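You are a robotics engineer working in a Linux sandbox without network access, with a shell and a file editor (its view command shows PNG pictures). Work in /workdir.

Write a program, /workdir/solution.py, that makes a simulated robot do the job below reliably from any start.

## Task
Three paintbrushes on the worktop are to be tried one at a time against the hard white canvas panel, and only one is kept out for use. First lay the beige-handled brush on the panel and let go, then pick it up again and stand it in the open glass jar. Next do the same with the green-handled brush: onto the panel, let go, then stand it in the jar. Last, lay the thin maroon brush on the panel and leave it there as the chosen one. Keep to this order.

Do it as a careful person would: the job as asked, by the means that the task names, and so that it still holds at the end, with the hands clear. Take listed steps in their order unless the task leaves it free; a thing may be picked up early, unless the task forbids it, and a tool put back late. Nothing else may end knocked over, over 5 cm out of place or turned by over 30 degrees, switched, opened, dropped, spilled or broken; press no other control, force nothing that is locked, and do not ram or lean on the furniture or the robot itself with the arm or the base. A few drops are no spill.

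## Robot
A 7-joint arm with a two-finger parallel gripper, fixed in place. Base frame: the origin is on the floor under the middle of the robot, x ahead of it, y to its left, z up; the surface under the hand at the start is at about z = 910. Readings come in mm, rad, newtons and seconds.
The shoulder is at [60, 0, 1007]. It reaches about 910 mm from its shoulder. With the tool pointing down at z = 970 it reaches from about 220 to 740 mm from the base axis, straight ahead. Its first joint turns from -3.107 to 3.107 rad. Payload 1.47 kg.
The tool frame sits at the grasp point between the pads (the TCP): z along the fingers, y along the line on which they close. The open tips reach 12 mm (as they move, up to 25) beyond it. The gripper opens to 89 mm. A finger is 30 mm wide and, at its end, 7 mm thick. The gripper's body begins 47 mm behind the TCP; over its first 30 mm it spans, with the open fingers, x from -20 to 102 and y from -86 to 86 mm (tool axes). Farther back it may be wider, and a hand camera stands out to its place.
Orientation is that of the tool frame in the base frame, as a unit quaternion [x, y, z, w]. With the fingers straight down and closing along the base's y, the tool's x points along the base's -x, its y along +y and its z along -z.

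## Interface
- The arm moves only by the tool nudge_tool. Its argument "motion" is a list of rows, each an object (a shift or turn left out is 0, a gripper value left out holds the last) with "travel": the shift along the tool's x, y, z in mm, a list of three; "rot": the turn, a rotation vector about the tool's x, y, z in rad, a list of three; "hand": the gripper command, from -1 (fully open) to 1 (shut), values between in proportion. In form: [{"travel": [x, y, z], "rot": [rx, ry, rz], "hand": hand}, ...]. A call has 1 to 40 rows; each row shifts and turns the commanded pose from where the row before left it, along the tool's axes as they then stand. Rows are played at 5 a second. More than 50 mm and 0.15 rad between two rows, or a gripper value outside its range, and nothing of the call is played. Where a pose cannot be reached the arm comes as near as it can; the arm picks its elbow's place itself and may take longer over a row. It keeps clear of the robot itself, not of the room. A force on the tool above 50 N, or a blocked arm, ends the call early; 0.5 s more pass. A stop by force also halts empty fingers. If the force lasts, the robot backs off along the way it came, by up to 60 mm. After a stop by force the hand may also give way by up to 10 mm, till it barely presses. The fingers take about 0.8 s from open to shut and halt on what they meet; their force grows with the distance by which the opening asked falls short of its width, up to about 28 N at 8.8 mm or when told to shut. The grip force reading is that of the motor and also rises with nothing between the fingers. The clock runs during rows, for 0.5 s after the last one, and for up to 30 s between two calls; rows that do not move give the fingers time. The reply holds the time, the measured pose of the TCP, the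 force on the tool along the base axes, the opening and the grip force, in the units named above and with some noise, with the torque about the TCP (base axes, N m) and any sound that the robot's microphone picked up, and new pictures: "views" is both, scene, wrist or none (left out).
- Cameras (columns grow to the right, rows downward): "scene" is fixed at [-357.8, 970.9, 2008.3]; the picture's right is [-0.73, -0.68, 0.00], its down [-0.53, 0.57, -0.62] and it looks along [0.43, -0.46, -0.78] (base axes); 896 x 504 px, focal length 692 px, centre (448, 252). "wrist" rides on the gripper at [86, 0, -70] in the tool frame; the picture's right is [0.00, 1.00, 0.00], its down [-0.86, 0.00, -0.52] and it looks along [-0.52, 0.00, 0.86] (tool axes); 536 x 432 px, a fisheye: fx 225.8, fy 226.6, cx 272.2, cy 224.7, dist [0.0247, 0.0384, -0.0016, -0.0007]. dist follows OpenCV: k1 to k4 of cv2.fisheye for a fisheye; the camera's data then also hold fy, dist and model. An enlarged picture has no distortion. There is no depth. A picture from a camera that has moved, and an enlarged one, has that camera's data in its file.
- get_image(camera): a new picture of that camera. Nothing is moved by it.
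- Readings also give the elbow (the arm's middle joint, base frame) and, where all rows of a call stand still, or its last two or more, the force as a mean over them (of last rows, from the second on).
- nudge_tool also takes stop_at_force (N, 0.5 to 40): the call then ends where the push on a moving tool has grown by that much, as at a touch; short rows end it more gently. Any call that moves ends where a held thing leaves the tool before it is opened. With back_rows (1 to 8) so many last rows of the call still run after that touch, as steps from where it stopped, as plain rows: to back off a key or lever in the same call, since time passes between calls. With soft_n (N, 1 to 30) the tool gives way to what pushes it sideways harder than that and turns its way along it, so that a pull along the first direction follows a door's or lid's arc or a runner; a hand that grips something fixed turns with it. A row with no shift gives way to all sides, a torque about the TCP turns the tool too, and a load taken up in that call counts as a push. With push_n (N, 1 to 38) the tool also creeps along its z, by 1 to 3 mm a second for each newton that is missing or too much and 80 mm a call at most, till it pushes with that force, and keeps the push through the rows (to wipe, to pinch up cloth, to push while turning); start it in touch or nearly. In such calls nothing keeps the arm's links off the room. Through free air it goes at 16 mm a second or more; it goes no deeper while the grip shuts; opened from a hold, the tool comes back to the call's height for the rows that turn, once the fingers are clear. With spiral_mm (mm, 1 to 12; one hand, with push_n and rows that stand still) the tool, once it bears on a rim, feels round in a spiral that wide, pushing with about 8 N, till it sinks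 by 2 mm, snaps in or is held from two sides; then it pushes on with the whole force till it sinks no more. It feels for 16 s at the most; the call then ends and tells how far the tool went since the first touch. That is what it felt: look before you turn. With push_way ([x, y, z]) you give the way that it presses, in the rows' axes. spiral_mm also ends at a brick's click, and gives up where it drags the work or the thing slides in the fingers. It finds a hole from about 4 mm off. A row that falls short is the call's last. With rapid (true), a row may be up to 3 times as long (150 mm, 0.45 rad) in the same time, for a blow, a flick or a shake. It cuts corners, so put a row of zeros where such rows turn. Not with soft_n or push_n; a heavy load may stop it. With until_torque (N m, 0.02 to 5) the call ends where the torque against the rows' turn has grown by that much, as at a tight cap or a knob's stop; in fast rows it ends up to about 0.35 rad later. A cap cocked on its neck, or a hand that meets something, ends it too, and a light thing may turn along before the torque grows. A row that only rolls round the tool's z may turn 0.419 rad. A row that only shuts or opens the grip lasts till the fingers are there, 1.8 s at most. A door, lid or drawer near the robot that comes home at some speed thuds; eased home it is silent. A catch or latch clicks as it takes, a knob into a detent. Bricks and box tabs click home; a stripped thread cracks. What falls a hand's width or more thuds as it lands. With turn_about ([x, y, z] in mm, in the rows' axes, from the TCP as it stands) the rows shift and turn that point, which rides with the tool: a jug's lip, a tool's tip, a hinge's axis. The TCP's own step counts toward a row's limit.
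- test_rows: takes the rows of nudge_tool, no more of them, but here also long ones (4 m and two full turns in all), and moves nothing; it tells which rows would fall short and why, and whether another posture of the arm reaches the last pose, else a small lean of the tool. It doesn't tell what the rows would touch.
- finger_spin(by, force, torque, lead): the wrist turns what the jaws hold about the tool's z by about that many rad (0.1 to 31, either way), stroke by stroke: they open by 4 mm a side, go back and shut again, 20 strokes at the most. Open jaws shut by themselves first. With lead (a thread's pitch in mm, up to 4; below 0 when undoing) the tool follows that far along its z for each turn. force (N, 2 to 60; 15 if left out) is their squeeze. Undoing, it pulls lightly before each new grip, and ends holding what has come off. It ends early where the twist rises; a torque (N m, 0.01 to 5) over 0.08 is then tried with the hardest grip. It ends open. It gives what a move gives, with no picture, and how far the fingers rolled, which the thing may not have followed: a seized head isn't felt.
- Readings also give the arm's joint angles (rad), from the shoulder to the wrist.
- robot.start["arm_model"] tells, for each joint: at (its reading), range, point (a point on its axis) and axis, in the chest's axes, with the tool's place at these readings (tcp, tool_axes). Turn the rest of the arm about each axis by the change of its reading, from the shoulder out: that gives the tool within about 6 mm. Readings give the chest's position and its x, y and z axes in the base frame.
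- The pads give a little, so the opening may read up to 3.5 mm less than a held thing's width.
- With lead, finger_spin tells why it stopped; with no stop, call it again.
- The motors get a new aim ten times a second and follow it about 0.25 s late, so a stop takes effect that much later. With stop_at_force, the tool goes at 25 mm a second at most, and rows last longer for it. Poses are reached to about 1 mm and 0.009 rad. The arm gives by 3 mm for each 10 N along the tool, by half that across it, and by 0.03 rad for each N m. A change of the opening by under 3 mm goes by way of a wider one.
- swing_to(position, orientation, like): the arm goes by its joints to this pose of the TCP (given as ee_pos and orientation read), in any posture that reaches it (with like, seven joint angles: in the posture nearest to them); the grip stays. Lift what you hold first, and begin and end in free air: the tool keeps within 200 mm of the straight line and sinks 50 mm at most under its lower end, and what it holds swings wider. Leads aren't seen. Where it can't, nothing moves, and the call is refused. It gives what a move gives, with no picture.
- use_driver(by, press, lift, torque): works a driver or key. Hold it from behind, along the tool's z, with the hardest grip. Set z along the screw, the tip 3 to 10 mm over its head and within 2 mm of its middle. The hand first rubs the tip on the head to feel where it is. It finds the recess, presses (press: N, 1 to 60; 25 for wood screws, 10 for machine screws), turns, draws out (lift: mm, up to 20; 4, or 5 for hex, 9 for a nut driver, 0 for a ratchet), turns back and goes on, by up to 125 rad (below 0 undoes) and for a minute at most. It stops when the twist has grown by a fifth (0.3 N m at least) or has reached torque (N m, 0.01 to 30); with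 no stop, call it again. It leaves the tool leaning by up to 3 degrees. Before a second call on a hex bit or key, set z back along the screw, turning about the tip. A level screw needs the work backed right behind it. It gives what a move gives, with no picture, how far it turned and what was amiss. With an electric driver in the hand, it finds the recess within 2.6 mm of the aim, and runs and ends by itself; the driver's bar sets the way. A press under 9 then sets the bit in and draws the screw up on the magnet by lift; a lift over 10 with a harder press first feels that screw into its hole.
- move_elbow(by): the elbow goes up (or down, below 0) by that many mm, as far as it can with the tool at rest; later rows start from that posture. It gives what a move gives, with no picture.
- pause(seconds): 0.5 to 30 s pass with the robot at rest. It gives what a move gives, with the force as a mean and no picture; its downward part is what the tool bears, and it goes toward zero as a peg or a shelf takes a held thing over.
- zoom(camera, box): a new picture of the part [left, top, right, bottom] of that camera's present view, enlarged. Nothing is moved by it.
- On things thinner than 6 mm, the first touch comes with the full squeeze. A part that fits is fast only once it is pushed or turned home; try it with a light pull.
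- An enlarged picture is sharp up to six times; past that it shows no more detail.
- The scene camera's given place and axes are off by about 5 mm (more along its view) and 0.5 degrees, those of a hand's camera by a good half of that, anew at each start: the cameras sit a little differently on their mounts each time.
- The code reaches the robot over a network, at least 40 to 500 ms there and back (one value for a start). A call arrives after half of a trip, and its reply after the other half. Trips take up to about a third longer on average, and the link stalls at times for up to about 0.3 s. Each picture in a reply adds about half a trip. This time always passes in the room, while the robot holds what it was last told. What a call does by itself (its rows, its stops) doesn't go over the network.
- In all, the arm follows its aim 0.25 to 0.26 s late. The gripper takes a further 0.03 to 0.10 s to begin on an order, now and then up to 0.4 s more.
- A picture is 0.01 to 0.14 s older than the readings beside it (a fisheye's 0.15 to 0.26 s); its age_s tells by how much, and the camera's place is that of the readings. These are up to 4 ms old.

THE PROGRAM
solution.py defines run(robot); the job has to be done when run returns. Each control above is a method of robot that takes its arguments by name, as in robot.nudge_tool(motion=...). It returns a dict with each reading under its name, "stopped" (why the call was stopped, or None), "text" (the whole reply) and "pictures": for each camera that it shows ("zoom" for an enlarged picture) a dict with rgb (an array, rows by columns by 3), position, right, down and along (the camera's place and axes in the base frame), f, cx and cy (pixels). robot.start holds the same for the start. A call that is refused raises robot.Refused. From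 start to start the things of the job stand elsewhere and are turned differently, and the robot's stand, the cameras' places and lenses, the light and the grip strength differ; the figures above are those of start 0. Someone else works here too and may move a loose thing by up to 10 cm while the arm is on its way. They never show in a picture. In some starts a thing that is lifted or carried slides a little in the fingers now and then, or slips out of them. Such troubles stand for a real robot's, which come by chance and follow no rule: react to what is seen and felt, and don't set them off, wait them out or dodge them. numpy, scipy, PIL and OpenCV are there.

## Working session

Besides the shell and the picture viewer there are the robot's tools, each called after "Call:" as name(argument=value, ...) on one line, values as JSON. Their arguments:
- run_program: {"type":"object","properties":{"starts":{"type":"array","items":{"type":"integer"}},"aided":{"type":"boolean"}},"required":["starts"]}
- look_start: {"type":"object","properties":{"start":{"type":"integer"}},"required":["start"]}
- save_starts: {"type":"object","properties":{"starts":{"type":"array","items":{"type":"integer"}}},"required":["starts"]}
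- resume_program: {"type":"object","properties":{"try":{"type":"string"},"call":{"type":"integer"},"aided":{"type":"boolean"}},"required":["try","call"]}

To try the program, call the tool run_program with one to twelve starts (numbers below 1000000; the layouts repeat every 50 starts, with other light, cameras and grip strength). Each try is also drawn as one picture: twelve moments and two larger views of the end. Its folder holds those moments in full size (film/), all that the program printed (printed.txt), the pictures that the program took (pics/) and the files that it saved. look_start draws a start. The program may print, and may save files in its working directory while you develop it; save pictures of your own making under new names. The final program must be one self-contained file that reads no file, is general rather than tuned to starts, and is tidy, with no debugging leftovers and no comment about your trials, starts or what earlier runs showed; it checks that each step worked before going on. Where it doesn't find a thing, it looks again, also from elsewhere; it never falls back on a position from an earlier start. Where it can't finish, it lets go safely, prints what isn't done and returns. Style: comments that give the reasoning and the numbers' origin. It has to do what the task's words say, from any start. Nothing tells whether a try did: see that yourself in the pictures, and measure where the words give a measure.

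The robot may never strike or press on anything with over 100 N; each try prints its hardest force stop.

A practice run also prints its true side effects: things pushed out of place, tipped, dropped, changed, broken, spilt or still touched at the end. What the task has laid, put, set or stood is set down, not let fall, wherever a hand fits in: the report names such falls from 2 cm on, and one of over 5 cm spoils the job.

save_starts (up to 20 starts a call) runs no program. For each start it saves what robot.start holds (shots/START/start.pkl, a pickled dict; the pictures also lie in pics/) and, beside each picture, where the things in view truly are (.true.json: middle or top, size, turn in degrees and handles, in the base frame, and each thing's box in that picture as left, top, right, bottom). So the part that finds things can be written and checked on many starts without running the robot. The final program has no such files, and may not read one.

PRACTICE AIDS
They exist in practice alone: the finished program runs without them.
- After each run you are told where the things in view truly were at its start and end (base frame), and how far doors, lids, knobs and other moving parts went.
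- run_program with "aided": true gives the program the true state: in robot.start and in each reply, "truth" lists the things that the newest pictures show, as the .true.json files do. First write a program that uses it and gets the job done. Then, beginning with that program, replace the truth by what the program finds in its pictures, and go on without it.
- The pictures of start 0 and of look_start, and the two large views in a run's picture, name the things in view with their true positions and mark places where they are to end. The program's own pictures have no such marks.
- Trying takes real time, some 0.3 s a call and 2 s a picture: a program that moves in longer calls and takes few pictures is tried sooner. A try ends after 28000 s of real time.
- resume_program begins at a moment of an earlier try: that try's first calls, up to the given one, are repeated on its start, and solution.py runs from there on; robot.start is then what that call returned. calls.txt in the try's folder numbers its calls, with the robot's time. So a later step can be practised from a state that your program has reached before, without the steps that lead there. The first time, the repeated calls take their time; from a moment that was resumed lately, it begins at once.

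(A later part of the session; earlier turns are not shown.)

Call:
run_program(starts=[0,7,9,51,53,55,61,62,63,65], aided=true)

```text
start 0: the program ran to its end; ended at 33 s after 36 calls; force stops 0; side effects: none; picture: runs/006_start0/film.png
truly, at the start (base frame, mm): flat paintbrush middle [91.0, 490.0, 917.0], turned 130.0 degrees; small canvas panel middle [304.0, 317.0, 912.0], turned -154.0 degrees; brush jar top [319.0, 538.0, 914.0], turned 53.0 degrees; flat paintbrush middle [116.0, 579.0, 917.0], turned 126.0 degrees; short maroon paintbrush middle [484.0, 439.0, 914.0], turned 174.0 degrees; rubber stamp middle [426.0, 108.0, 949.0], turned -45.0 degrees; ink pad middle [515.0, 203.0, 918.0], turned -45.0 degrees
truly, at the end (base frame, mm): flat paintbrush middle [91.0, 490.0, 917.0], turned 130.0 degrees; small canvas panel middle [304.0, 317.0, 912.0], turned -154.0 degrees; brush jar top [319.0, 538.0, 914.0], turned 53.0 degrees; flat paintbrush middle [116.0, 579.0, 917.0], turned 126.0 degrees; short maroon paintbrush middle [484.0, 439.0, 914.0], turned 174.0 degrees; water mister trigger middle [387.0, 671.0, 1090.0], turned to -0.0 degrees (shut 0.0, open 20.0); glass jar middle [319.0, 538.0, 961.0], turned 53.0 degrees; water mister middle [370.0, 646.0, 1022.0], turned -125.0 degrees; mixing cup middle [514.0, 578.0, 936.0], turned 135.0 degrees; dark blue paint bottle middle [454.0, 624.0, 1476.0], turned -61.0 degrees; lid middle [283.0, 778.0, 917.0], turned 135.0 degrees; sky blue paint bottle middle [379.0, 708.0, 1478.0], turned -11.0 degrees; pink paint bottle middle [331.0, 748.0, 1478.0], turned -70.0 degrees; cream paint bottle middle [533.0, 561.0, 1478.0], turned -36.0 degrees; green paint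 pump head middle [662.0, 400.0, 1095.0], slid to -0.0 (shut 0.0, open 20.0); mixing cup middle [625.0, 540.0, 936.0], turned 135.0 degrees
truly, parts that move: green paint pump head slides from 0 (shut) to 20 (open) mm: -0 at the start, -0 to -0 on the way, -0 at the end; water mister trigger turns from 0 (shut) to 20 (open) degrees: -0 at the start, -0 to -0 on the way, -0 at the end; tap spout turns from 0 (shut) to 60 (open) degrees: 0 at the start, 0 to 0 on the way, 0 at the end

start 7: the program ran to its end; ended at 32 s after 33 calls; force stops 0; side effects: none; picture: runs/006_start7/film.png
truly, at the start (base frame, mm): flat paintbrush middle [58.0, 444.0, 917.0], turned 176.0 degrees; small canvas panel middle [322.0, 298.0, 912.0], turned -81.0 degrees; brush jar top [459.0, 739.0, 914.0], turned -140.0 degrees; flat paintbrush middle [187.0, 569.0, 917.0], turned 135.0 degrees; short maroon paintbrush middle [459.0, 466.0, 914.0], turned 91.0 degrees
truly, at the end (base frame, mm): flat paintbrush middle [58.0, 444.0, 917.0], turned 176.0 degrees; small canvas panel middle [322.0, 298.0, 912.0], turned -81.0 degrees; brush jar top [459.0, 739.0, 914.0], turned -140.0 degrees; flat paintbrush middle [187.0, 569.0, 917.0], turned 135.0 degrees; short maroon paintbrush middle [459.0, 466.0, 914.0], turned 91.0 degrees; water mister trigger middle [387.0, 671.0, 1090.0], turned to -0.0 degrees (shut 0.0, open 20.0); green paint pump head middle [677.0, 415.0, 1095.0], slid to -0.0 (shut 0.0, open 20.0); water mister middle [370.0, 646.0, 1022.0], turned -125.0 degrees; mixing cup middle [529.0, 593.0, 936.0], turned 135.0 degrees; green paint pump middle [692.0, 430.0, 988.0], turned -45.0 degrees; mixing cup middle [640.0, 555.0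, 936.0], turned 135.0 degrees; ink pad middle [515.0, 203.0, 918.0], turned -45.0 degrees; glass jar middle [459.0, 739.0, 961.0], turned -140.0 degrees; rubber stamp middle [426.0, 108.0, 949.0], turned -45.0 degrees; lid middle [283.0, 778.0, 917.0], turned 135.0 degrees
truly, parts that move: green paint pump head slides from 0 (shut) to 20 (open) mm: -0 at the start, -0 to -0 on the way, -0 at the end; water mister trigger turns from 0 (shut) to 20 (open) degrees: -0 at the start, -0 to -0 on the way, -0 at the end

start 9: the program ran to its end; ended at 30 s after 36 calls; force stops 0; side effects: none; picture: runs/006_start9/film.png
truly, at the start (base frame, mm): flat paintbrush middle [105.0, 387.0, 917.0], turned 140.0 degrees; small canvas panel middle [315.0, 231.0, 912.0], turned -135.0 degrees; flat paintbrush middle [156.0, 467.0, 917.0], turned 135.0 degrees; short maroon paintbrush middle [372.0, 405.0, 914.0], turned 103.0 degrees; glass jar middle [136.0, 596.0, 961.0], turned 164.0 degrees
truly, at the end (base frame, mm): flat paintbrush middle [105.0, 387.0, 917.0], turned 140.0 degrees; small canvas panel middle [315.0, 231.0, 912.0], turned -135.0 degrees; brush jar top [136.0, 596.0, 914.0], turned 164.0 degrees; flat paintbrush middle [156.0, 467.0, 917.0], turned 135.0 degrees; short maroon paintbrush middle [372.0, 405.0, 914.0], turned 103.0 degrees; glass jar middle [136.0, 596.0, 961.0], turned 164.0 degrees; water mister trigger middle [458.0, 671.0, 1090.0], turned to -0.0 degrees (shut 0.0, open 20.0); water mister middle [441.0, 646.0, 1022.0], turned -125.0 degrees; lid middle [354.0, 778.0, 917.0], turned 135.0 degrees
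truly, parts that move: green paint pump head slides from 0 (shut) to 20 (open) mm: -0 at the start, -0 to -0 on the way, -0 at the end; water mister trigger turns from 0 (shut) to 20 (open) degrees: -0 at the start, -0 to -0 on the way, -0 at the end; top sink unit drawer slides from 0 (shut) to 475 (open) mm: 0 at the start, 0 to 0 on the way, 0 at the end; tap spout turns from 0 (shut) to 60 (open) degrees: 0 at the start, 0 to 0 on the way, 0 at the end

start 51: the program ran to its end; ended at 28 s after 33 calls; force stops 0; side effects: none; picture: runs/006_start51/film.png
truly, at the start (base frame, mm): flat paintbrush middle [140.0, 390.0, 917.0], turned 161.0 degrees; small canvas panel middle [375.0, 291.0, 912.0], turned -135.0 degrees; brush jar top [238.0, 727.0, 914.0], turned -155.0 degrees; flat paintbrush middle [276.0, 501.0, 917.0], turned 158.0 degrees; short maroon paintbrush middle [509.0, 414.0, 914.0], turned -76.0 degrees; glass jar middle [238.0, 727.0, 961.0], turned -155.0 degrees
truly, at the end (base frame, mm): flat paintbrush middle [140.0, 390.0, 917.0], turned 161.0 degrees; small canvas panel middle [375.0, 291.0, 912.0], turned -135.0 degrees; brush jar top [238.0, 727.0, 914.0], turned -155.0 degrees; flat paintbrush middle [276.0, 501.0, 917.0], turned 158.0 degrees; short maroon paintbrush middle [509.0, 414.0, 914.0], turned -76.0 degrees; green paint pump head middle [706.0, 373.0, 1095.0], slid to -0.0 (shut 0.0, open 20.0); water mister trigger middle [458.0, 671.0, 1090.0], turned to -0.0 degrees (shut 0.0, open 20.0); mixing cup middle [558.0, 551.0, 936.0], turned 135.0 degrees; green paint pump middle [721.0, 388.0, 988.0], turned -45.0 degrees; water mister middle [441.0, 646.0, 1022.0], turned -125.0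 degrees; mixing cup middle [669.0, 513.0, 936.0], turned 135.0 degrees; ink pad middle [585.0, 203.0, 918.0], turned -45.0 degrees; rubber stamp middle [497.0, 108.0, 949.0], turned -45.0 degrees; cream paint bottle middle [604.0, 561.0, 1478.0], turned -36.0 degrees; coral paint bottle middle [675.0, 484.0, 1478.0], turned -68.0 degrees; dark blue paint bottle middle [525.0, 624.0, 1476.0], turned -61.0 degrees
truly, parts that move: green paint pump head slides from 0 (shut) to 20 (open) mm: -0 at the start, -0 to -0 on the way, -0 at the end; top sink unit drawer slides from 0 (shut) to 475 (open) mm: 0 at the start, 0 to 0 on the way, 0 at the end; water mister trigger turns from 0 (shut) to 20 (open) degrees: -0 at the start, -0 to -0 on the way, -0 at the end; tap spout turns from 0 (shut) to 60 (open) degrees: 0 at the start, 0 to 0 on the way, 0 at the end

start 53: the program ran to its end; ended at 17 s after 24 calls; force stops 0; side effects: none; picture: runs/006_start53/film.png
truly, at the start (base frame, mm): flat paintbrush middle [142.0, 523.0, 917.0], turned 143.0 degrees; small canvas panel middle [373.0, 378.0, 912.0], turned -107.0 degrees; flat paintbrush middle [208.0, 590.0, 917.0], turned 135.0 degrees; short maroon paintbrush middle [546.0, 473.0, 914.0], turned 139.0 degrees; rubber stamp middle [462.0, 144.0, 949.0], turned -45.0 degrees; ink pad middle [550.0, 239.0, 918.0], turned -45.0 degrees; green paint pump head middle [697.0, 435.0, 1095.0], slid to -0.0 (shut 0.0, open 20.0); green paint pump middle [712.0, 450.0, 988.0], turned -45.0 degrees
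truly, at the end (base frame, mm): flat paintbrush middle [142.0, 523.0, 917.0], turned 143.0 degrees; small canvas panel middle [373.0, 378.0, 912.0], turned -107.0 degrees; brush jar top [187.0, 731.0, 914.0], turned 82.0 degrees; flat paintbrush middle [208.0, 590.0, 917.0], turned 135.0 degrees; short maroon paintbrush middle [546.0, 473.0, 914.0], turned 139.0 degrees; glass jar middle [187.0, 731.0, 961.0], turned 82.0 degrees; water mister trigger middle [423.0, 706.0, 1090.0], turned to -0.0 degrees (shut 0.0, open 20.0); water mister middle [405.0, 681.0, 1022.0], turned -125.0 degrees; lid middle [318.0, 813.0, 917.0], turned 135.0 degrees; violet paint bottle middle [295.0, 858.0, 1478.0], turned -67.0 degrees; pink paint bottle middle [366.0, 783.0, 1478.0], turned -70.0 degrees; brown paint bottle middle [257.0, 900.0, 1478.0], turned -38.0 degrees
truly, parts that move: green paint pump head slides from 0 (shut) to 20 (open) mm: -0 at the start, -0 to -0 on the way, -0 at the end; water mister trigger turns from 0 (shut) to 20 (open) degrees: -0 at the start, -0 to -0 on the way, -0 at the end

start 55: the program ran to its end; ended at 32 s after 24 calls; force stops 0; side effects: none; picture: runs/006_start55/film.png
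truly, at the start (base frame, mm): flat paintbrush middle [93.0, 475.0, 917.0], turned 135.0 degrees; small canvas panel middle [324.0, 327.0, 912.0], turned -4.0 degrees; flat paintbrush middle [212.0, 574.0, 917.0], turned 10.0 degrees; short maroon paintbrush middle [474.0, 474.0, 914.0], turned 130.0 degrees; rubber stamp middle [497.0, 179.0, 949.0], turned -45.0 degrees; ink pad middle [585.0, 274.0, 918.0], turned -45.0 degrees; green paint pump head middle [646.0, 384.0, 1095.0], slid to -0.0 (shut 0.0, open 20.0)
truly, at the end (base frame, mm): flat paintbrush middle [93.0, 475.0, 917.0], turned 135.0 degrees; small canvas panel middle [324.0, 327.0, 912.0], turned -4.0 degrees; brush jar top [214.0, 783.0, 914.0], turned 44.0 degrees; flat paintbrush middle [212.0, 574.0, 917.0], turned 10.0 degrees; short maroon paintbrush middle [474.0, 474.0, 914.0], turned 130.0 degrees; glass jar middle [214.0, 783.0, 961.0], turned 44.0 degrees; water mister trigger middle [458.0, 741.0, 1090.0], turned to -0.0 degrees (shut 0.0, open 20.0); water mister middle [441.0, 716.0, 1022.0], turned -125.0 degrees; lid middle [354.0, 849.0, 917.0], turned 135.0 degrees; pink paint bottle middle [401.0, 819.0, 1478.0], turned -70.0 degrees; mixing cup middle [498.0, 561.0, 936.0], turned 135.0 degrees
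truly, parts that move: green paint pump head slides from 0 (shut) to 20 (open) mm: -0 at the start, -0 to -0 on the way, -0 at the end; top sink unit drawer slides from 0 (shut) to 475 (open) mm: 0 at the start, 0 to 0 on the way, 0 at the end; water mister trigger turns from 0 (shut) to 20 (open) degrees: -0 at the start, -0 to -0 on the way, -0 at the end

start 61: the program ran to its end; ended at 21 s after 24 calls; force stops 0; side effects: none; picture: runs/006_start61/film.png
truly, at the start (base frame, mm): flat paintbrush middle [135.0, 557.0, 917.0], turned 127.0 degrees; small canvas panel middle [378.0, 330.0, 912.0], turned 125.0 degrees; brush jar top [289.0, 735.0, 914.0], turned -16.0 degrees; flat paintbrush middle [249.0, 515.0, 917.0], turned 135.0 degrees; short maroon paintbrush middle [555.0, 433.0, 914.0], turned 104.0 degrees; rubber stamp middle [532.0, 144.0, 949.0], turned -45.0 degrees; water mister middle [476.0, 681.0, 1022.0], turned -125.0 degrees
truly, at the end (base frame, mm): flat paintbrush middle [135.0, 557.0, 917.0], turned 127.0 degrees; small canvas panel middle [378.0, 330.0, 912.0], turned 125.0 degrees; flat paintbrush middle [249.0, 515.0, 917.0], turned 135.0 degrees; short maroon paintbrush middle [555.0, 433.0, 914.0], turned 104.0 degrees; glass jar middle [289.0, 735.0, 961.0], turned -16.0 degrees; water mister trigger middle [493.0, 706.0, 1090.0], turned to -0.0 degrees (shut 0.0, open 20.0); water mister middle [476.0, 681.0, 1022.0], turned -125.0 degrees; lid middle [389.0, 813.0, 917.0], turned 135.0 degrees; violet paint bottle middle [365.0, 858.0, 1478.0], turned -67.0 degrees; brown paint bottle middle [327.0, 900.0, 1478.0], turned -38.0 degrees; pink paint bottle middle [437.0, 783.0, 1478.0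], turned -70.0 degrees; tap spout middle [110.0, 1093.0, 1182.0], turned to 0.0 degrees (shut 0.0, open 60.0); sky blue paint bottle middle [485.0, 744.0, 1478.0], turned -11.0 degrees
truly, parts that move: green paint pump head slides from 0 (shut) to 20 (open) mm: -0 at the start, -0 to -0 on the way, -0 at the end; top sink unit drawer slides from 0 (shut) to 475 (open) mm: 0 at the start, 0 to 0 on the way, 0 at the end; water mister trigger turns from 0 (shut) to 20 (open) degrees: -0 at the start, -0 to -0 on the way, -0 at the end; tap spout turns from 0 (shut) to 60 (open) degrees: 0 at the start, 0 to 0 on the way, 0 at the end

start 62: the program ran to its end; ended at 31 s after 36 calls; force stops 0; side effects: none; picture: runs/006_start62/film.png
truly, at the start (base frame, mm): flat paintbrush middle [49.0, 452.0, 917.0], turned 138.0 degrees; small canvas panel middle [310.0, 275.0, 912.0], turned -97.0 degrees; brush jar top [187.0, 720.0, 914.0], turned -5.0 degrees; flat paintbrush middle [120.0, 537.0, 917.0], turned 143.0 degrees; short maroon paintbrush middle [474.0, 408.0, 914.0], turned 141.0 degrees; water mister trigger middle [423.0, 635.0, 1090.0], turned to -0.0 degrees (shut 0.0, open 20.0); water mister middle [405.0, 610.0, 1022.0], turned -125.0 degrees; glass jar middle [187.0, 720.0, 961.0], turned -5.0 degrees; mixing cup middle [471.0, 516.0, 936.0], turned 135.0 degrees; lid middle [318.0, 742.0, 917.0], turned 135.0 degrees
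truly, at the end (base frame, mm): flat paintbrush middle [49.0, 452.0, 917.0], turned 138.0 degrees; small canvas panel middle [310.0, 275.0, 912.0], turned -97.0 degrees; brush jar top [187.0, 720.0, 914.0], turned -5.0 degrees; flat paintbrush middle [120.0, 537.0, 917.0], turned 143.0 degrees; short maroon paintbrush middle [474.0, 408.0, 914.0], turned 141.0 degrees; glass jar middle [187.0, 720.0, 961.0], turned -5.0 degrees; water mister trigger middle [423.0, 635.0, 1090.0], turned to -0.0 degrees (shut 0.0, open 20.0); lid middle [318.0, 742.0, 917.0], turned 135.0 degrees; water mister middle [405.0, 610.0, 1022.0], turned -125.0 degrees; tap spout middle [39.0, 1022.0, 1182.0], turned to 0.0 degrees (shut 0.0, open 60.0); tap lever middle [136.0, 1035.0, 982.0], turned to -0.0 degrees (shut 0.0, open 40.0); mixing cup middle [471.0, 516.0, 936.0], turned 135.0 degrees
truly, parts that move: water mister trigger turns from 0 (shut) to 20 (open) degrees: -0 at the start, -0 to -0 on the way, -0 at the end; green paint pump head slides from 0 (shut) to 20 (open) mm: -0 at the start, -0 to -0 on the way, -0 at the end; top sink unit drawer slides from 0 (shut) to 475 (open) mm: 0 at the start, 0 to 0 on the way, 0 at the end; tap spout turns from 0 (shut) to 60 (open) degrees: 0 at the start, 0 to 0 on the way, 0 at the end; tap lever turns from 0 (shut) to 40 (open) degrees: -0 at the start, -0 to -0 on the way, -0 at the end

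start 63: the program ran to its end; ended at 20 s after 24 calls; force stops 0; side effects: none; picture: runs/006_start63/film.png
truly, at the start (base frame, mm): flat paintbrush middle [150.0, 477.0, 917.0], turned 163.0 degrees; small canvas panel middle [356.0, 291.0, 912.0], turned -158.0 degrees; brush jar top [243.0, 752.0, 914.0], turned 30.0 degrees; flat paintbrush middle [254.0, 636.0, 917.0], turned 135.0 degrees; short maroon paintbrush middle [438.0, 577.0, 914.0], turned 128.0 degrees
truly, at the end (base frame, mm): flat paintbrush middle [150.0, 477.0, 917.0], turned 163.0 degrees; small canvas panel middle [356.0, 291.0, 912.0], turned -158.0 degrees; brush jar top [243.0, 752.0, 914.0], turned 30.0 degrees; flat paintbrush middle [254.0, 636.0, 917.0], turned 135.0 degrees; short maroon paintbrush middle [438.0, 577.0, 914.0], turned 128.0 degrees; glass jar middle [243.0, 752.0, 961.0], turned 30.0 degrees; water mister trigger middle [458.0, 741.0, 1090.0], turned to -0.0 degrees (shut 0.0, open 20.0); water mister middle [441.0, 716.0, 1022.0], turned -125.0 degrees; lid middle [354.0, 849.0, 917.0], turned 135.0 degrees
truly, parts that move: green paint pump head slides from 0 (shut) to 20 (open) mm: -0 at the start, -0 to -0 on the way, -0 at the end; top sink unit drawer slides from 0 (shut) to 475 (open) mm: 0 at the start, 0 to 0 on the way, 0 at the end; water mister trigger turns from 0 (shut) to 20 (open) degrees: -0 at the start, -0 to -0 on the way, -0 at the end

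start 65: the program ran to its end; ended at 21 s after 24 calls; force stops 0; side effects: none; picture: runs/006_start65/film.png
truly, at the start (base frame, mm): flat paintbrush middle [92.0, 500.0, 917.0], turned 157.0 degrees; small canvas panel middle [399.0, 338.0, 912.0], turned -2.0 degrees; brush jar top [185.0, 803.0, 914.0], turned 67.0 degrees; flat paintbrush middle [263.0, 551.0, 917.0], turned 148.0 degrees; short maroon paintbrush middle [485.0, 489.0, 914.0], turned 146.0 degrees; glass jar middle [185.0, 803.0, 961.0], turned 67.0 degrees; water mister middle [405.0, 681.0, 1022.0], turned -125.0 degrees; water mister trigger middle [423.0, 706.0, 1090.0], turned to -0.0 degrees (shut 0.0, open 20.0)
truly, at the end (base frame, mm): flat paintbrush middle [92.0, 500.0, 917.0], turned 157.0 degrees; small canvas panel middle [399.0, 338.0, 912.0], turned -2.0 degrees; brush jar top [185.0, 803.0, 914.0], turned 67.0 degrees; flat paintbrush middle [263.0, 551.0, 917.0], turned 148.0 degrees; short maroon paintbrush middle [485.0, 489.0, 914.0], turned 146.0 degrees; glass jar middle [185.0, 803.0, 961.0], turned 67.0 degrees; water mister trigger middle [423.0, 706.0, 1090.0], turned to -0.0 degrees (shut 0.0, open 20.0); water mister middle [405.0, 681.0, 1022.0], turned -125.0 degrees; lid middle [318.0, 813.0, 917.0], turned 135.0 degrees
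truly, parts that move: water mister trigger turns from 0 (shut) to 20 (open) degrees: -0 at the start, -0 to -0 on the way, -0 at the end; green paint pump head slides from 0 (shut) to 20 (open) mm: -0 at the start, -0 to -0 on the way, -0 at the end
```

```bash
cd /workdir; ls; ls dev dev/parts runs | head -80; cat dev/parts/1_base.py
```

```text
dev
pics
runs
shots
solution.py
start0
dev:
built.py
collect.py
geo.py
kin.py
lib.py
m.png
m2.png
mont.py
parts
prep.py
s1.png
s2.png
s3.png
sheet.py
t1.py
t10.py
t2.py
t3.py
t4.py
t5.py
t6.py
t7.py
t8.py
t9.py

dev/parts:
1_base.py

runs:
002_start1
003_start0
004_start1
005_start0
005_start10
005_start14
005_start16
005_start17
005_start18
005_start19
005_start2
005_start4
005_start6
005_start7
005_start8
006_start0
006_start51
006_start53
006_start55
006_start61
006_start62
006_start63
006_start65
006_start7
006_start9
"""Try three paintbrushes on a canvas panel: stand two in a jar, leave the third.

The hand first surveys the worktop and calibrates both cameras on its paint
splashes. Every later step is planned against a model of what was seen, looked
at again just before contact, ended by touch, and checked in new pictures.

Lengths are in mm and angles in rad, in the base frame unless noted otherwise.
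"""

import itertools
from collections import namedtuple

import cv2
import numpy as np
from scipy.optimize import least_squares
from scipy.spatial.transform import Rotation

# ----------------------------------------------------------------------------
# Dimensions. The worktop's height and the gripper's figures are from the task's
# description; the sizes of things and furniture are measured in pictures.
# ----------------------------------------------------------------------------

TOP = 910.0                  # height of the worktop
WALL = 620.0                 # from the worktop's front edge to the wall
SHELF, SHELF_Z = 375.0, 1380.0   # the shelf's front, from that edge, and its underside
PANEL = (178.0, 127.0, 4.0)  # length, width, thickness
JAR_RADIUS, JAR_RIM, JAR_FLOOR = 36.0, TOP + 103.0, TOP + 4.0
JAR_MOUTH = 24.5             # inner radius of the neck
FULL_OPENING = 89.0
UP = np.array([0.0, 0.0, 1.0])


class Setback(Exception):
    """A step did not work out; the job looks around and tries it again."""


# ----------------------------------------------------------------------------
# Geometry. All of it works on single vectors and on stacks of them alike.
# ----------------------------------------------------------------------------

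def norm(v):
    return np.linalg.norm(v, axis=-1)


def unit(v):
    return v / np.maximum(norm(v), 1e-9)[..., None]


def heading(angle):
    """Level unit vector at this angle from the base's x."""
    return np.stack([np.cos(angle), np.sin(angle), np.zeros_like(angle)], -1)


def bearing(v):
    return np.arctan2(v[..., 1], v[..., 0])


def at_height(p, z):
    return np.asarray(p, float) * [1, 1, 0] + np.multiply.outer(z, UP)


def apply(R, v):
    return np.einsum("...ij,...j->...i", R, v)


def turn_between(R0, R1):
    """Rotation vector, in base axes, that takes R0 to R1."""
    return Rotation.from_matrix(R1 @ np.swapaxes(R0, -1, -2)).as_rotvec()


def combinations(*options):
    """Every combination of the options, as one array for each of them."""
    return [np.array(column) for column in zip(*itertools.product(*options))]


# ----------------------------------------------------------------------------
# The arm
# ----------------------------------------------------------------------------

def tip_reach(opening):
    """How far the fingertips stand beyond the TCP.

    The fingers swing on 55 mm links; this gives the stated 12 mm when open and
    25 mm when nearly shut.
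    """
    return np.sqrt(55.0 ** 2 - (opening / 2 - 9.0) ** 2) - 30.0


def hand_balls(opening):
    """The hand as balls (x, y, z, radius) in the tool frame, the pads first."""
    half, tip = opening / 2, tip_reach(opening)
    pads = [(x, side * (half + 3.5), tip - back, 6.0)
            for side in (1, -1) for x in (-9, 0, 9) for back in (6, 15, 24)]
    links = [(x, side * y, z, r) for side in (1, -1) for x, y, z, r in (
        (-6, half + 9, tip - 38, 11), (6, half + 9, tip - 38, 11),
        (0, half + 19, tip - 58, 18), (0, 0.65 * half + 41, 0.6 * tip - 76, 18),
        (0, 29, -68, 24), (0, 20, -97, 35), (0, 15, -126, 39), (0, 44, -160, 14))]
    body = [(0, 0, -68, 24), (0, 0, -160, 44), (-45, 0, -95, 29)]
    camera = [(91, 0, -78, 20), (68, 0, -92, 12), (48, 0, -108, 12)]
    return np.array(pads + links + body + camera, float)


PAD_BALLS = 18


def place_balls(balls, p, R):
    """Balls given in the tool frame, for tool poses p, R."""
    centres = p[..., None, :] + balls[..., :3] @ np.swapaxes(R, -1, -2)
    radii = np.broadcast_to(balls[..., 3:], centres.shape[:-1] + (1,))
    return np.concatenate([centres, radii], -1)


class Arm:
    """Kinematics from robot.start["arm_model"], for stacks of postures."""

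    def __init__(self, start):
        model, chest = start["arm_model"], np.array(start["chest position"])
        self.rest = np.array(model["at"])
        self.low, self.high = np.array(model["range"]).T
        self.axes = unit(np.array(model["axis"], float))
        self.points = np.array(model["point"]) + chest
        self.tcp = np.array(model["tcp"]) + chest
        self.tool = np.array(model["tool_axes"]).T
        self.shoulder = self.points[1]

    def forward(self, q):
        """TCP, tool axes, and each joint's point and axis."""
        R = np.broadcast_to(np.eye(3), (len(q), 3, 3))
        shift, points, axes = np.zeros((len(q), 3)), [], []
        for point, axis, angle in zip(self.points, self.axes, (q - self.rest).T):
            points.append(R @ point + shift)
            axes.append(R @ axis)
            K, angle = np.cross(np.eye(3), axis), angle[:, None, None]
            R = R @ (np.eye(3) + np.sin(angle) * K + (1 - np.cos(angle)) * (K @ K))
            shift = points[-1] - R @ point
        return R @ self.tcp + shift, R @ self.tool, np.stack(points, 1), np.stack(axes, 1)

    def solve(self, p, R, q, rounds):
        """Postures for the poses by least joint motion, as nudge_tool finds them."""
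        lever = 300.0    # weighs mm against rad: about the length of a link
        for _ in range(rounds):
            tcp, tool, points, axes = self.forward(q)
            error = np.hstack([(p - tcp) / lever, turn_between(tool, R)])
            J = np.concatenate([np.cross(axes, tcp[:, None] - points) / lever, axes], -1)
            gram = np.swapaxes(J, 1, 2) @ J + 1e-3 * np.eye(6)
            step = (J @ np.linalg.solve(gram, error[..., None]))[..., 0]
            q = q + step / np.maximum(1, np.abs(step).max(1, keepdims=True) / 0.5)
        return q, norm(error) < 0.005

    def postures(self, p, R):
        """Several postures for each pose: the index of the pose, and the joints."""
        index, swivel, wrist = combinations(range(len(p)), (-0.8, 0.0, 0.8), (0.9, -0.7))
        q = np.tile([0, 0.2, 0, 1.5, 0, 0, 0.0], (len(index), 1))
        q[:, 0] = bearing(p[index] - 200 * R[index, :, 2] - self.shoulder) + swivel
        q[:, 2], q[:, 5] = -swivel, wrist
        # Start the last joint at the roll that suits the pose best.
        spin = np.swapaxes(self.forward(q)[1], 1, 2) @ R[index]
        q[:, 6] = np.arctan2(spin[:, 1, 0] - spin[:, 0, 1], spin[:, 0, 0] + spin[:, 1, 1])
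        q, found = self.solve(p[index], R[index], q, 22)
        middle = (self.low + self.high) / 2
        q = (q - middle + np.pi) % (2 * np.pi) + middle - np.pi
        found &= self.usable(q)
        return index[found], q[found]

    def usable(self, q):
        """Off the joints' stops, and with the elbow neither stretched nor folded."""
        inside = ((q > self.low + 0.12) & (q < self.high - 0.12)).all(-1)
        return inside & (q[..., 3] > 0.22) & (q[..., 3] < 2.75)

    def balls(self, q):
        """The links as balls, sized from pictures of the arm."""
        _, _, P, A = self.forward(q)
        wrist, forearm = P[:, 4], A[:, 4]
        crown, flange = P[:, 6] - 95 * A[:, 6], P[:, 6] - 30 * A[:, 6]
        links = [(P[:, 1], P[:, 2] - 50 * A[:, 3], 70),
                 (P[:, 3] - 70 * A[:, 3], P[:, 3] + 20 * A[:, 3], 60),
                 (wrist - 280 * forearm, wrist - 140 * forearm, 52),
                 (wrist - 110 * forearm - 35 * A[:, 5], wrist - 60 * A[:, 5], 46),
                 (wrist, crown, 49), (wrist, flange, 46), (crown, flange, 46)]
        return np.stack([np.column_stack([a + t * (b - a), np.full(len(q), radius)])
                         for a, b, radius in links for t in (0, 0.5, 1)], 1)


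# ----------------------------------------------------------------------------
# Pictures
# ----------------------------------------------------------------------------

class Lens:
    """Where a camera is and how it maps points to pixels."""

    def __init__(self, data, correction):
        self.data = data
        self.fisheye = data.get("model") == "fisheye"
        self.focal = np.array([data["f"], data.get("fy", data["f"])])
        self.centre = np.array([data["cx"], data["cy"]])
        self.size = np.array(data["rgb"].shape[1::-1])
        self.correct(correction)

    def correct(self, correction):
        """Shift and turn the stated pose, along the camera's own axes."""
        stated = np.column_stack([self.data[k] for k in ("right", "down", "along")])
        self.position = self.data["position"] + stated @ correction[:3]
        self.axes = stated @ Rotation.from_rotvec(correction[3:]).as_matrix()

    def bend(self, angle):
        """A fisheye's picture radius, in focal lengths, for an angle off its axis."""
        return angle * np.polyval([*self.data["dist"][::-1], 1], angle ** 2)

    def project(self, points):
        local = (points - self.position) @ self.axes
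        flat, depth = local[..., :2], local[..., 2]
        if self.fisheye:
            angle = np.arctan2(norm(flat), depth)
            flat, valid = unit(flat) * self.bend(angle)[..., None], angle < 1.1
        else:
            flat, valid = flat / np.maximum(depth, 1)[..., None], depth > 1
        return np.where(valid[..., None], self.centre + self.focal * flat, -1e4)

    def rays(self, pixels):
        flat = (pixels - self.centre) / self.focal
        if self.fisheye:
            table = np.linspace(0, 1.5, 300)
            angle = np.interp(norm(flat), self.bend(table), table)
            flat = unit(flat) * np.tan(angle)[..., None]
        return unit(flat @ self.axes[:, :2].T + self.axes[:, 2])

    def on_level(self, pixels, z):
        rays = self.rays(pixels)
        return self.position + rays * ((z - self.position[2]) / rays[..., 2:])


class View(Lens):
    """A picture, with the parts masked that the robot itself covers."""

    def __init__(self, camera, data, correction, robot_balls):
        super().__init__(data, correction)
        self.camera = camera
        self.rgb = data["rgb"].astype(np.float32)
        self.cache = {}
        pixels = np.stack(np.meshgrid(*[np.arange(1.5, n, 4) for n in self.size]), -1)
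        rays, centres = self.rays(pixels), robot_balls[:, :3] - self.position
        # A ball hides the rays within its cone; 2 mm are added for the model's error.
        cone = np.sqrt(np.maximum(norm(centres) ** 2 - (robot_balls[:, 3] + 2) ** 2, 1))
        free = (rays @ centres.T < cone).all(-1) & (rays @ self.axes[:, 2] > np.cos(1.08))
        self.free = cv2.resize(free.astype(np.float32), tuple(self.size))

    def sample(self, image, points):
        """Values of a picture-sized image at these points; 0 outside it."""
        pixels = self.project(points).astype(np.float32).reshape(-1, 2)
        # remap wants a map of under 32767 columns, so the list is folded into rows.
        folded = np.resize(pixels, (len(pixels) // 1024 + 1, 1024, 2))
        values = cv2.remap(image, folded, None, cv2.INTER_LINEAR)
        values = values.reshape((-1,) + image.shape[2:])[:len(pixels)]
        return values.reshape(points.shape[:-1] + image.shape[2:])

    def sees(self, points):
        return self.sample(self.free, points) > 0.99


class Grid:
    """A level raster of points about a centre, for pictures seen from straight above."""

    def __init__(self, centre, along, half_sizes, step):
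        self.step, self.along, self.across = step, along, np.cross(UP, along)
        a, b = np.meshgrid(*[np.arange(-h, h + step, step) for h in half_sizes])
        self.flat = (at_height(centre, 0.0) + a[..., None] * along
                     + b[..., None] * self.across)

    def points(self, z):
        return self.flat + z * UP

    def point(self, column, row, z):
        steps = np.multiply.outer(column, self.along) + np.multiply.outer(row, self.across)
        return self.flat[0, 0] + self.step * steps + z * UP


def find_front_edge(views):
    """The worktop's front edge: its inward normal and its distance from the base.

    It is the longest straight line with the dark floor on the robot's side and
    the white top beyond.
    """
    angles, distances = np.radians(np.arange(-180, 180)), np.arange(150, 560, 4.0)
    inward, along = heading(angles), heading(angles + np.pi / 2)
    points = (inward[:, None, None] * distances[:, None, None] + TOP * UP
              + along[:, None, None] * np.arange(-500, 501, 20.0)[:, None])
    rise = 0
    for view in views:
        grey = view.rgb.min(2)
        white = view.sample(np.minimum(grey / np.percentile(grey, 85), 1), points)
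        seen = view.sees(points)
        rise = rise + ((white[:, 4:] - white[:, :-4]) * (seen[:, 4:] & seen[:, :-4])).sum(2)
    a, d = np.unravel_index(np.argmax(rise), rise.shape)
    return inward[a], distances[d + 2]


def match_splashes(views, grid):
    """Pixels that show the same spot of the worktop, for each pair of views."""
    half, reach = 16, 24     # in grid steps; the reach covers the scene camera's error
    points = grid.points(TOP)
    maps = [cv2.GaussianBlur(np.log(v.sample(v.rgb, points) + 20), (0, 0), 1) for v in views]
    box = np.ones((2 * half + 5,) * 2, np.uint8)
    whole = [cv2.erode(np.uint8(v.sees(points)), box, borderValue=0) for v in views]
    pairs = []
    for i, j in itertools.combinations(range(len(views)), 2):
        room = np.pad((whole[i] & whole[j])[half + reach:-half - reach,
                                            half + reach:-half - reach], half + reach)
        corners = cv2.goodFeaturesToTrack(maps[i].mean(2), 80, 0.02, half, mask=room,
                                          blockSize=half)
        found = []
        for x, y in [] if corners is None else corners[:, 0].astype(int):
            patch = maps[i][y - half:y + half + 1, x - half:x + half + 1]
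            area = maps[j][y - half - reach:y + half + reach + 1,
                           x - half - reach:x + half + reach + 1]
            fit = cv2.matchTemplate(area, patch, cv2.TM_CCOEFF_NORMED)
            _, best, _, (u, v) = cv2.minMaxLoc(fit[1:-1, 1:-1])
            if best > 0.92:
                # A parabola through the peak and its neighbours refines the match.
                du, dv = [(c - a) / (2 * (2 * b - a - c) + 1e-9)
                          for a, b, c in (fit[v + 1, u:u + 3], fit[v:v + 3, u + 1])]
                found.append((x, y, x + u + 1 + du - reach, y + v + 1 + dv - reach))
        if found:
            x0, y0, x1, y1 = np.array(found).T
            pairs.append((views[i], views[i].project(grid.point(x0, y0, TOP)),
                          views[j], views[j].project(grid.point(x1, y1, TOP))))
    return pairs


def calibrate(views, grid):
    """Corrections to both cameras' poses that make all views agree on the worktop."""
    # The stated errors: 5 mm and 0.5 degrees (more along the view), the hand's half that.
    spread = np.array([3, 3, 3, .005, .005, .005, 5, 5, 10, .009, .009, .009])
    pairs = match_splashes(views, grid)

    def corrections(x):
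        return {"wrist": (x * spread)[:6], "scene": (x * spread)[6:]}

    def misfit(x):
        for view in views:
            view.correct(corrections(x)[view.camera])
        gaps = [(a.on_level(pa, TOP) - b.on_level(pb, TOP))[:, :2].ravel()
                for a, pa, b, pb in pairs]
        return np.concatenate(gaps + [0.5 * x])

    # The wide first pass finds the basin; the second drops matches on raised things.
    x = np.zeros(12)
    for scale in (4.0, 0.6):
        x = least_squares(misfit, x, loss="cauchy", f_scale=scale).x
    misfit(x)
    return corrections(x)
```

```bash
cd /workdir; cat dev/lib.py dev/prep.py dev/mont.py dev/collect.py
```

```text
import sys,glob,pickle,types,time,numpy as np,cv2
sys.path.insert(0,'/workdir/dev')
from mont import mont
from scipy.spatial.transform import Rotation
src=''.join(open(f).read() for f in sorted(glob.glob('/workdir/dev/parts/*.py')))
open('/workdir/dev/built.py','w').write(src)
import built as S
def mkview(arm,tag,st,pic,corr=None):
    cam='scene' if 'scene' in tag else 'wrist'
    p=np.array(st['ee_pos']);R=Rotation.from_quat(st['orientation']).as_matrix()
    b=S.hand_balls(st['opening'])
    if cam=='wrist': balls=S.place_balls(b[:-3],p,R)
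    else: balls=np.vstack([S.place_balls(b,p,R),arm.balls(np.array([st['joint angles']]))[0]])
    v=S.View(cam,pic,np.zeros(6) if corr is None else corr[cam],balls);v.tag=tag
    return v
def survey(path):
    D=pickle.load(open(path,'rb'))
    arm=S.Arm({'arm_model':D['model'],'chest position':[0,0,1007]})
    V=[mkview(arm,t,st,p) for t,st,p,tr in D['views']]
    T=[]
    for t,st,p,tr in D['views']:
        for x in tr or []:
            if not any(x['name']==y['name'] and x.get('centre')==y.get('centre') for y in T): T.append(x)
    return D,arm,V,T
from lib import *
def prepared(f):
    D,arm,V,T=survey(f)
    import os
    cf=f.replace('views.pkl','corr.pkl')
    if os.path.exists(cf): c=pickle.load(open(cf,'rb'))
    else:
        g=S.Grid(D['n']*(D['e']+300)+D['u']*100,D['u'],(600,340),1.5)
        c=S.calibrate([v for v in V if 'zoom' in v.tag],g);pickle.dump(c,open(cf,'wb'))
    for v in V: v.correct(c[v.camera])
    return D,arm,V,T
def tr(T,name): return [x for x in T if name in x['name']]
import sys,cv2,numpy as np
def mont(ims,out,cols=3,H=None):
    ims=[cv2.imread(f) if isinstance(f,str) else f for f in ims]
    if H: ims=[cv2.resize(i,(int(i.shape[1]*H/i.shape[0]),H),interpolation=cv2.INTER_AREA if H<i.shape[0] else cv2.INTER_CUBIC) for i in ims]
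    h=max(i.shape[0] for i in ims);w=max(i.shape[1] for i in ims)
    ims=[cv2.copyMakeBorder(i,0,h-i.shape[0],0,w-i.shape[1],cv2.BORDER_CONSTANT) for i in ims]
    while len(ims)%cols: ims.append(np.zeros_like(ims[0]))
    cv2.imwrite(out,np.vstack([np.hstack(ims[k:k+cols]) for k in range(0,len(ims),cols)]))
if __name__=='__main__':
    mont(sys.argv[3:],sys.argv[1],int(sys.argv[2]))
import numpy as np, cv2, pickle
from scipy.spatial.transform import Rotation as Rot
TOP=910.
def project(pic,P):
    d=np.asarray(P,float)-pic['position']
    x,y,z=d@pic['right'],d@pic['down'],d@pic['along']
    if pic.get('model')=='fisheye':
        r=np.hypot(x,y)+1e-9;t=np.arctan2(r,z);k=pic['dist'];t2=t*t
        s=t*(1+t2*(k[0]+t2*(k[1]+t2*(k[2]+t2*k[3]))))/r
        s=np.where(t<1.1,s,np.nan)
        return np.stack([pic['cx']+pic['f']*s*x,pic['cy']+pic['fy']*s*y],-1)
    z=np.where(z>1,z,np.nan)
    return np.stack([pic['cx']+pic['f']*x/z,pic['cy']+pic['f']*y/z],-1)
def front_edge(pics):
    ang=np.radians(np.arange(-180,180,1.));d=np.arange(150,560,4.);t=np.arange(-500,501,20.)
    n=np.stack([np.cos(ang),np.sin(ang),0*ang],-1);u=np.stack([-np.sin(ang),np.cos(ang),0*ang],-1)
    P=n[:,None,None]*d[None,:,None,None]+u[:,None,None]*t[None,None,:,None]+[0,0,TOP]
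    tot=0
    for p in pics:
        g=p['rgb'].min(2).astype(np.float32);g=np.clip(g/np.percentile(g,85),0,1)
        uv=np.nan_to_num(project(p,P),nan=-9).astype(np.float32).reshape(-1,len(t),2)
        uv=uv.reshape(len(ang),-1,2)
        s=cv2.remap(g,uv[...,0],uv[...,1],cv2.INTER_LINEAR,borderValue=np.nan).reshape(P.shape[:3])
        tot=tot+np.nansum(s[:,4:]-s[:,:-4],2)
    a,k=np.unravel_index(np.argmax(tot),tot.shape)
    return n[a],u[a],d[k+2]
def run(robot):
    st=robot.start;S={'r':st};views=[]
    def keep(tag,r,cam):
        views.append((tag,{k:v for k,v in S['r'].items() if k not in('pictures','text')},r['pictures'][cam],r.get('truth')))
    keep('start_scene',st,'scene');keep('start_fish',st,'wrist')
    n,u,e=front_edge([st['pictures']['scene'],st['pictures']['wrist']])
    c=st['pictures']['scene'];Z=np.array([0,0,1.])
    def szoom(P,tag):
        uv=project(c,P);lo=np.maximum(uv.min(0),0);hi=np.minimum(uv.max(0),[896,504])
        if (hi-lo).min()>10: keep(tag,robot.zoom(camera='scene',box=[*map(float,lo),*map(float,hi)]),'zoom')
    for u0,u1 in((-300,150),(100,550)):
        szoom([n*(e+a)+u*b+Z*z for a in(0,520) for b in(u0,u1) for z in (910,960)],'scene_zoom')
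    keep('start_zoom',robot.zoom(camera='wrist',box=[114,56,430,372]),'zoom')
    def swing(p,R):
        az=np.arctan2(p[1],p[0]-60)
        try: robot.swing_to(position=list(map(float,p)),orientation=Rot.from_matrix(R).as_quat().tolist(),like=[az,0,0,1.5,0,1.0,0]);S['r']=robot.pause(seconds=0.5);return True
        except robot.Refused as x: print('refused',x)
    def frame(az,tilt):
        return Rot.from_euler('z',az).as_matrix()@np.diag([1.,-1,-1])@Rot.from_euler('y',tilt,degrees=True).as_matrix()
    a0=np.arctan2(n[1],n[0])
    S['r']=robot.nudge_tool(motion=[{'travel':[0,0,-max(0,1200-st['ee_pos'][2])/3]}]*3)
    for k,(t,dep) in enumerate(((-216,250),(-72,110),(72,270),(216,110),(360,230))):
        if swing(n*(e+dep)+u*t+Z*1190,frame(a0+t/900,24)):
            keep('fish',robot.get_image(camera='wrist'),'wrist')
            keep('zoom',robot.zoom(camera='wrist',box=[134,60,410,336]),'zoom')
    T=[x for v in views for x in v[3] or []];done=set()
    if c['f']>680:
      for x in T:
        k=(x['name'],tuple(x.get('centre',[0])))
        if k in done or not any(w in x['name'] for w in('paintbrush','glass')): continue
        done.add(k);p=np.array(x['centre'])
        if 'glass' in x['name']:
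            if np.hypot(*p[:2])<760 and swing(p*[1,1,0]-n*45+Z*1170,frame(np.arctan2(p[1],p[0]),35)): keep('close',robot.zoom(camera='wrist',box=[220,170,324,274]),'zoom')
        elif swing(p*[1,1,0]-n*40+Z*1170,frame(a0,30)): keep('close',robot.zoom(camera='wrist',box=[185,137,359,311]),'zoom')
    pickle.dump(dict(views=views,n=n,u=u,e=e,model=st['arm_model']),open('views.pkl','wb'))
```

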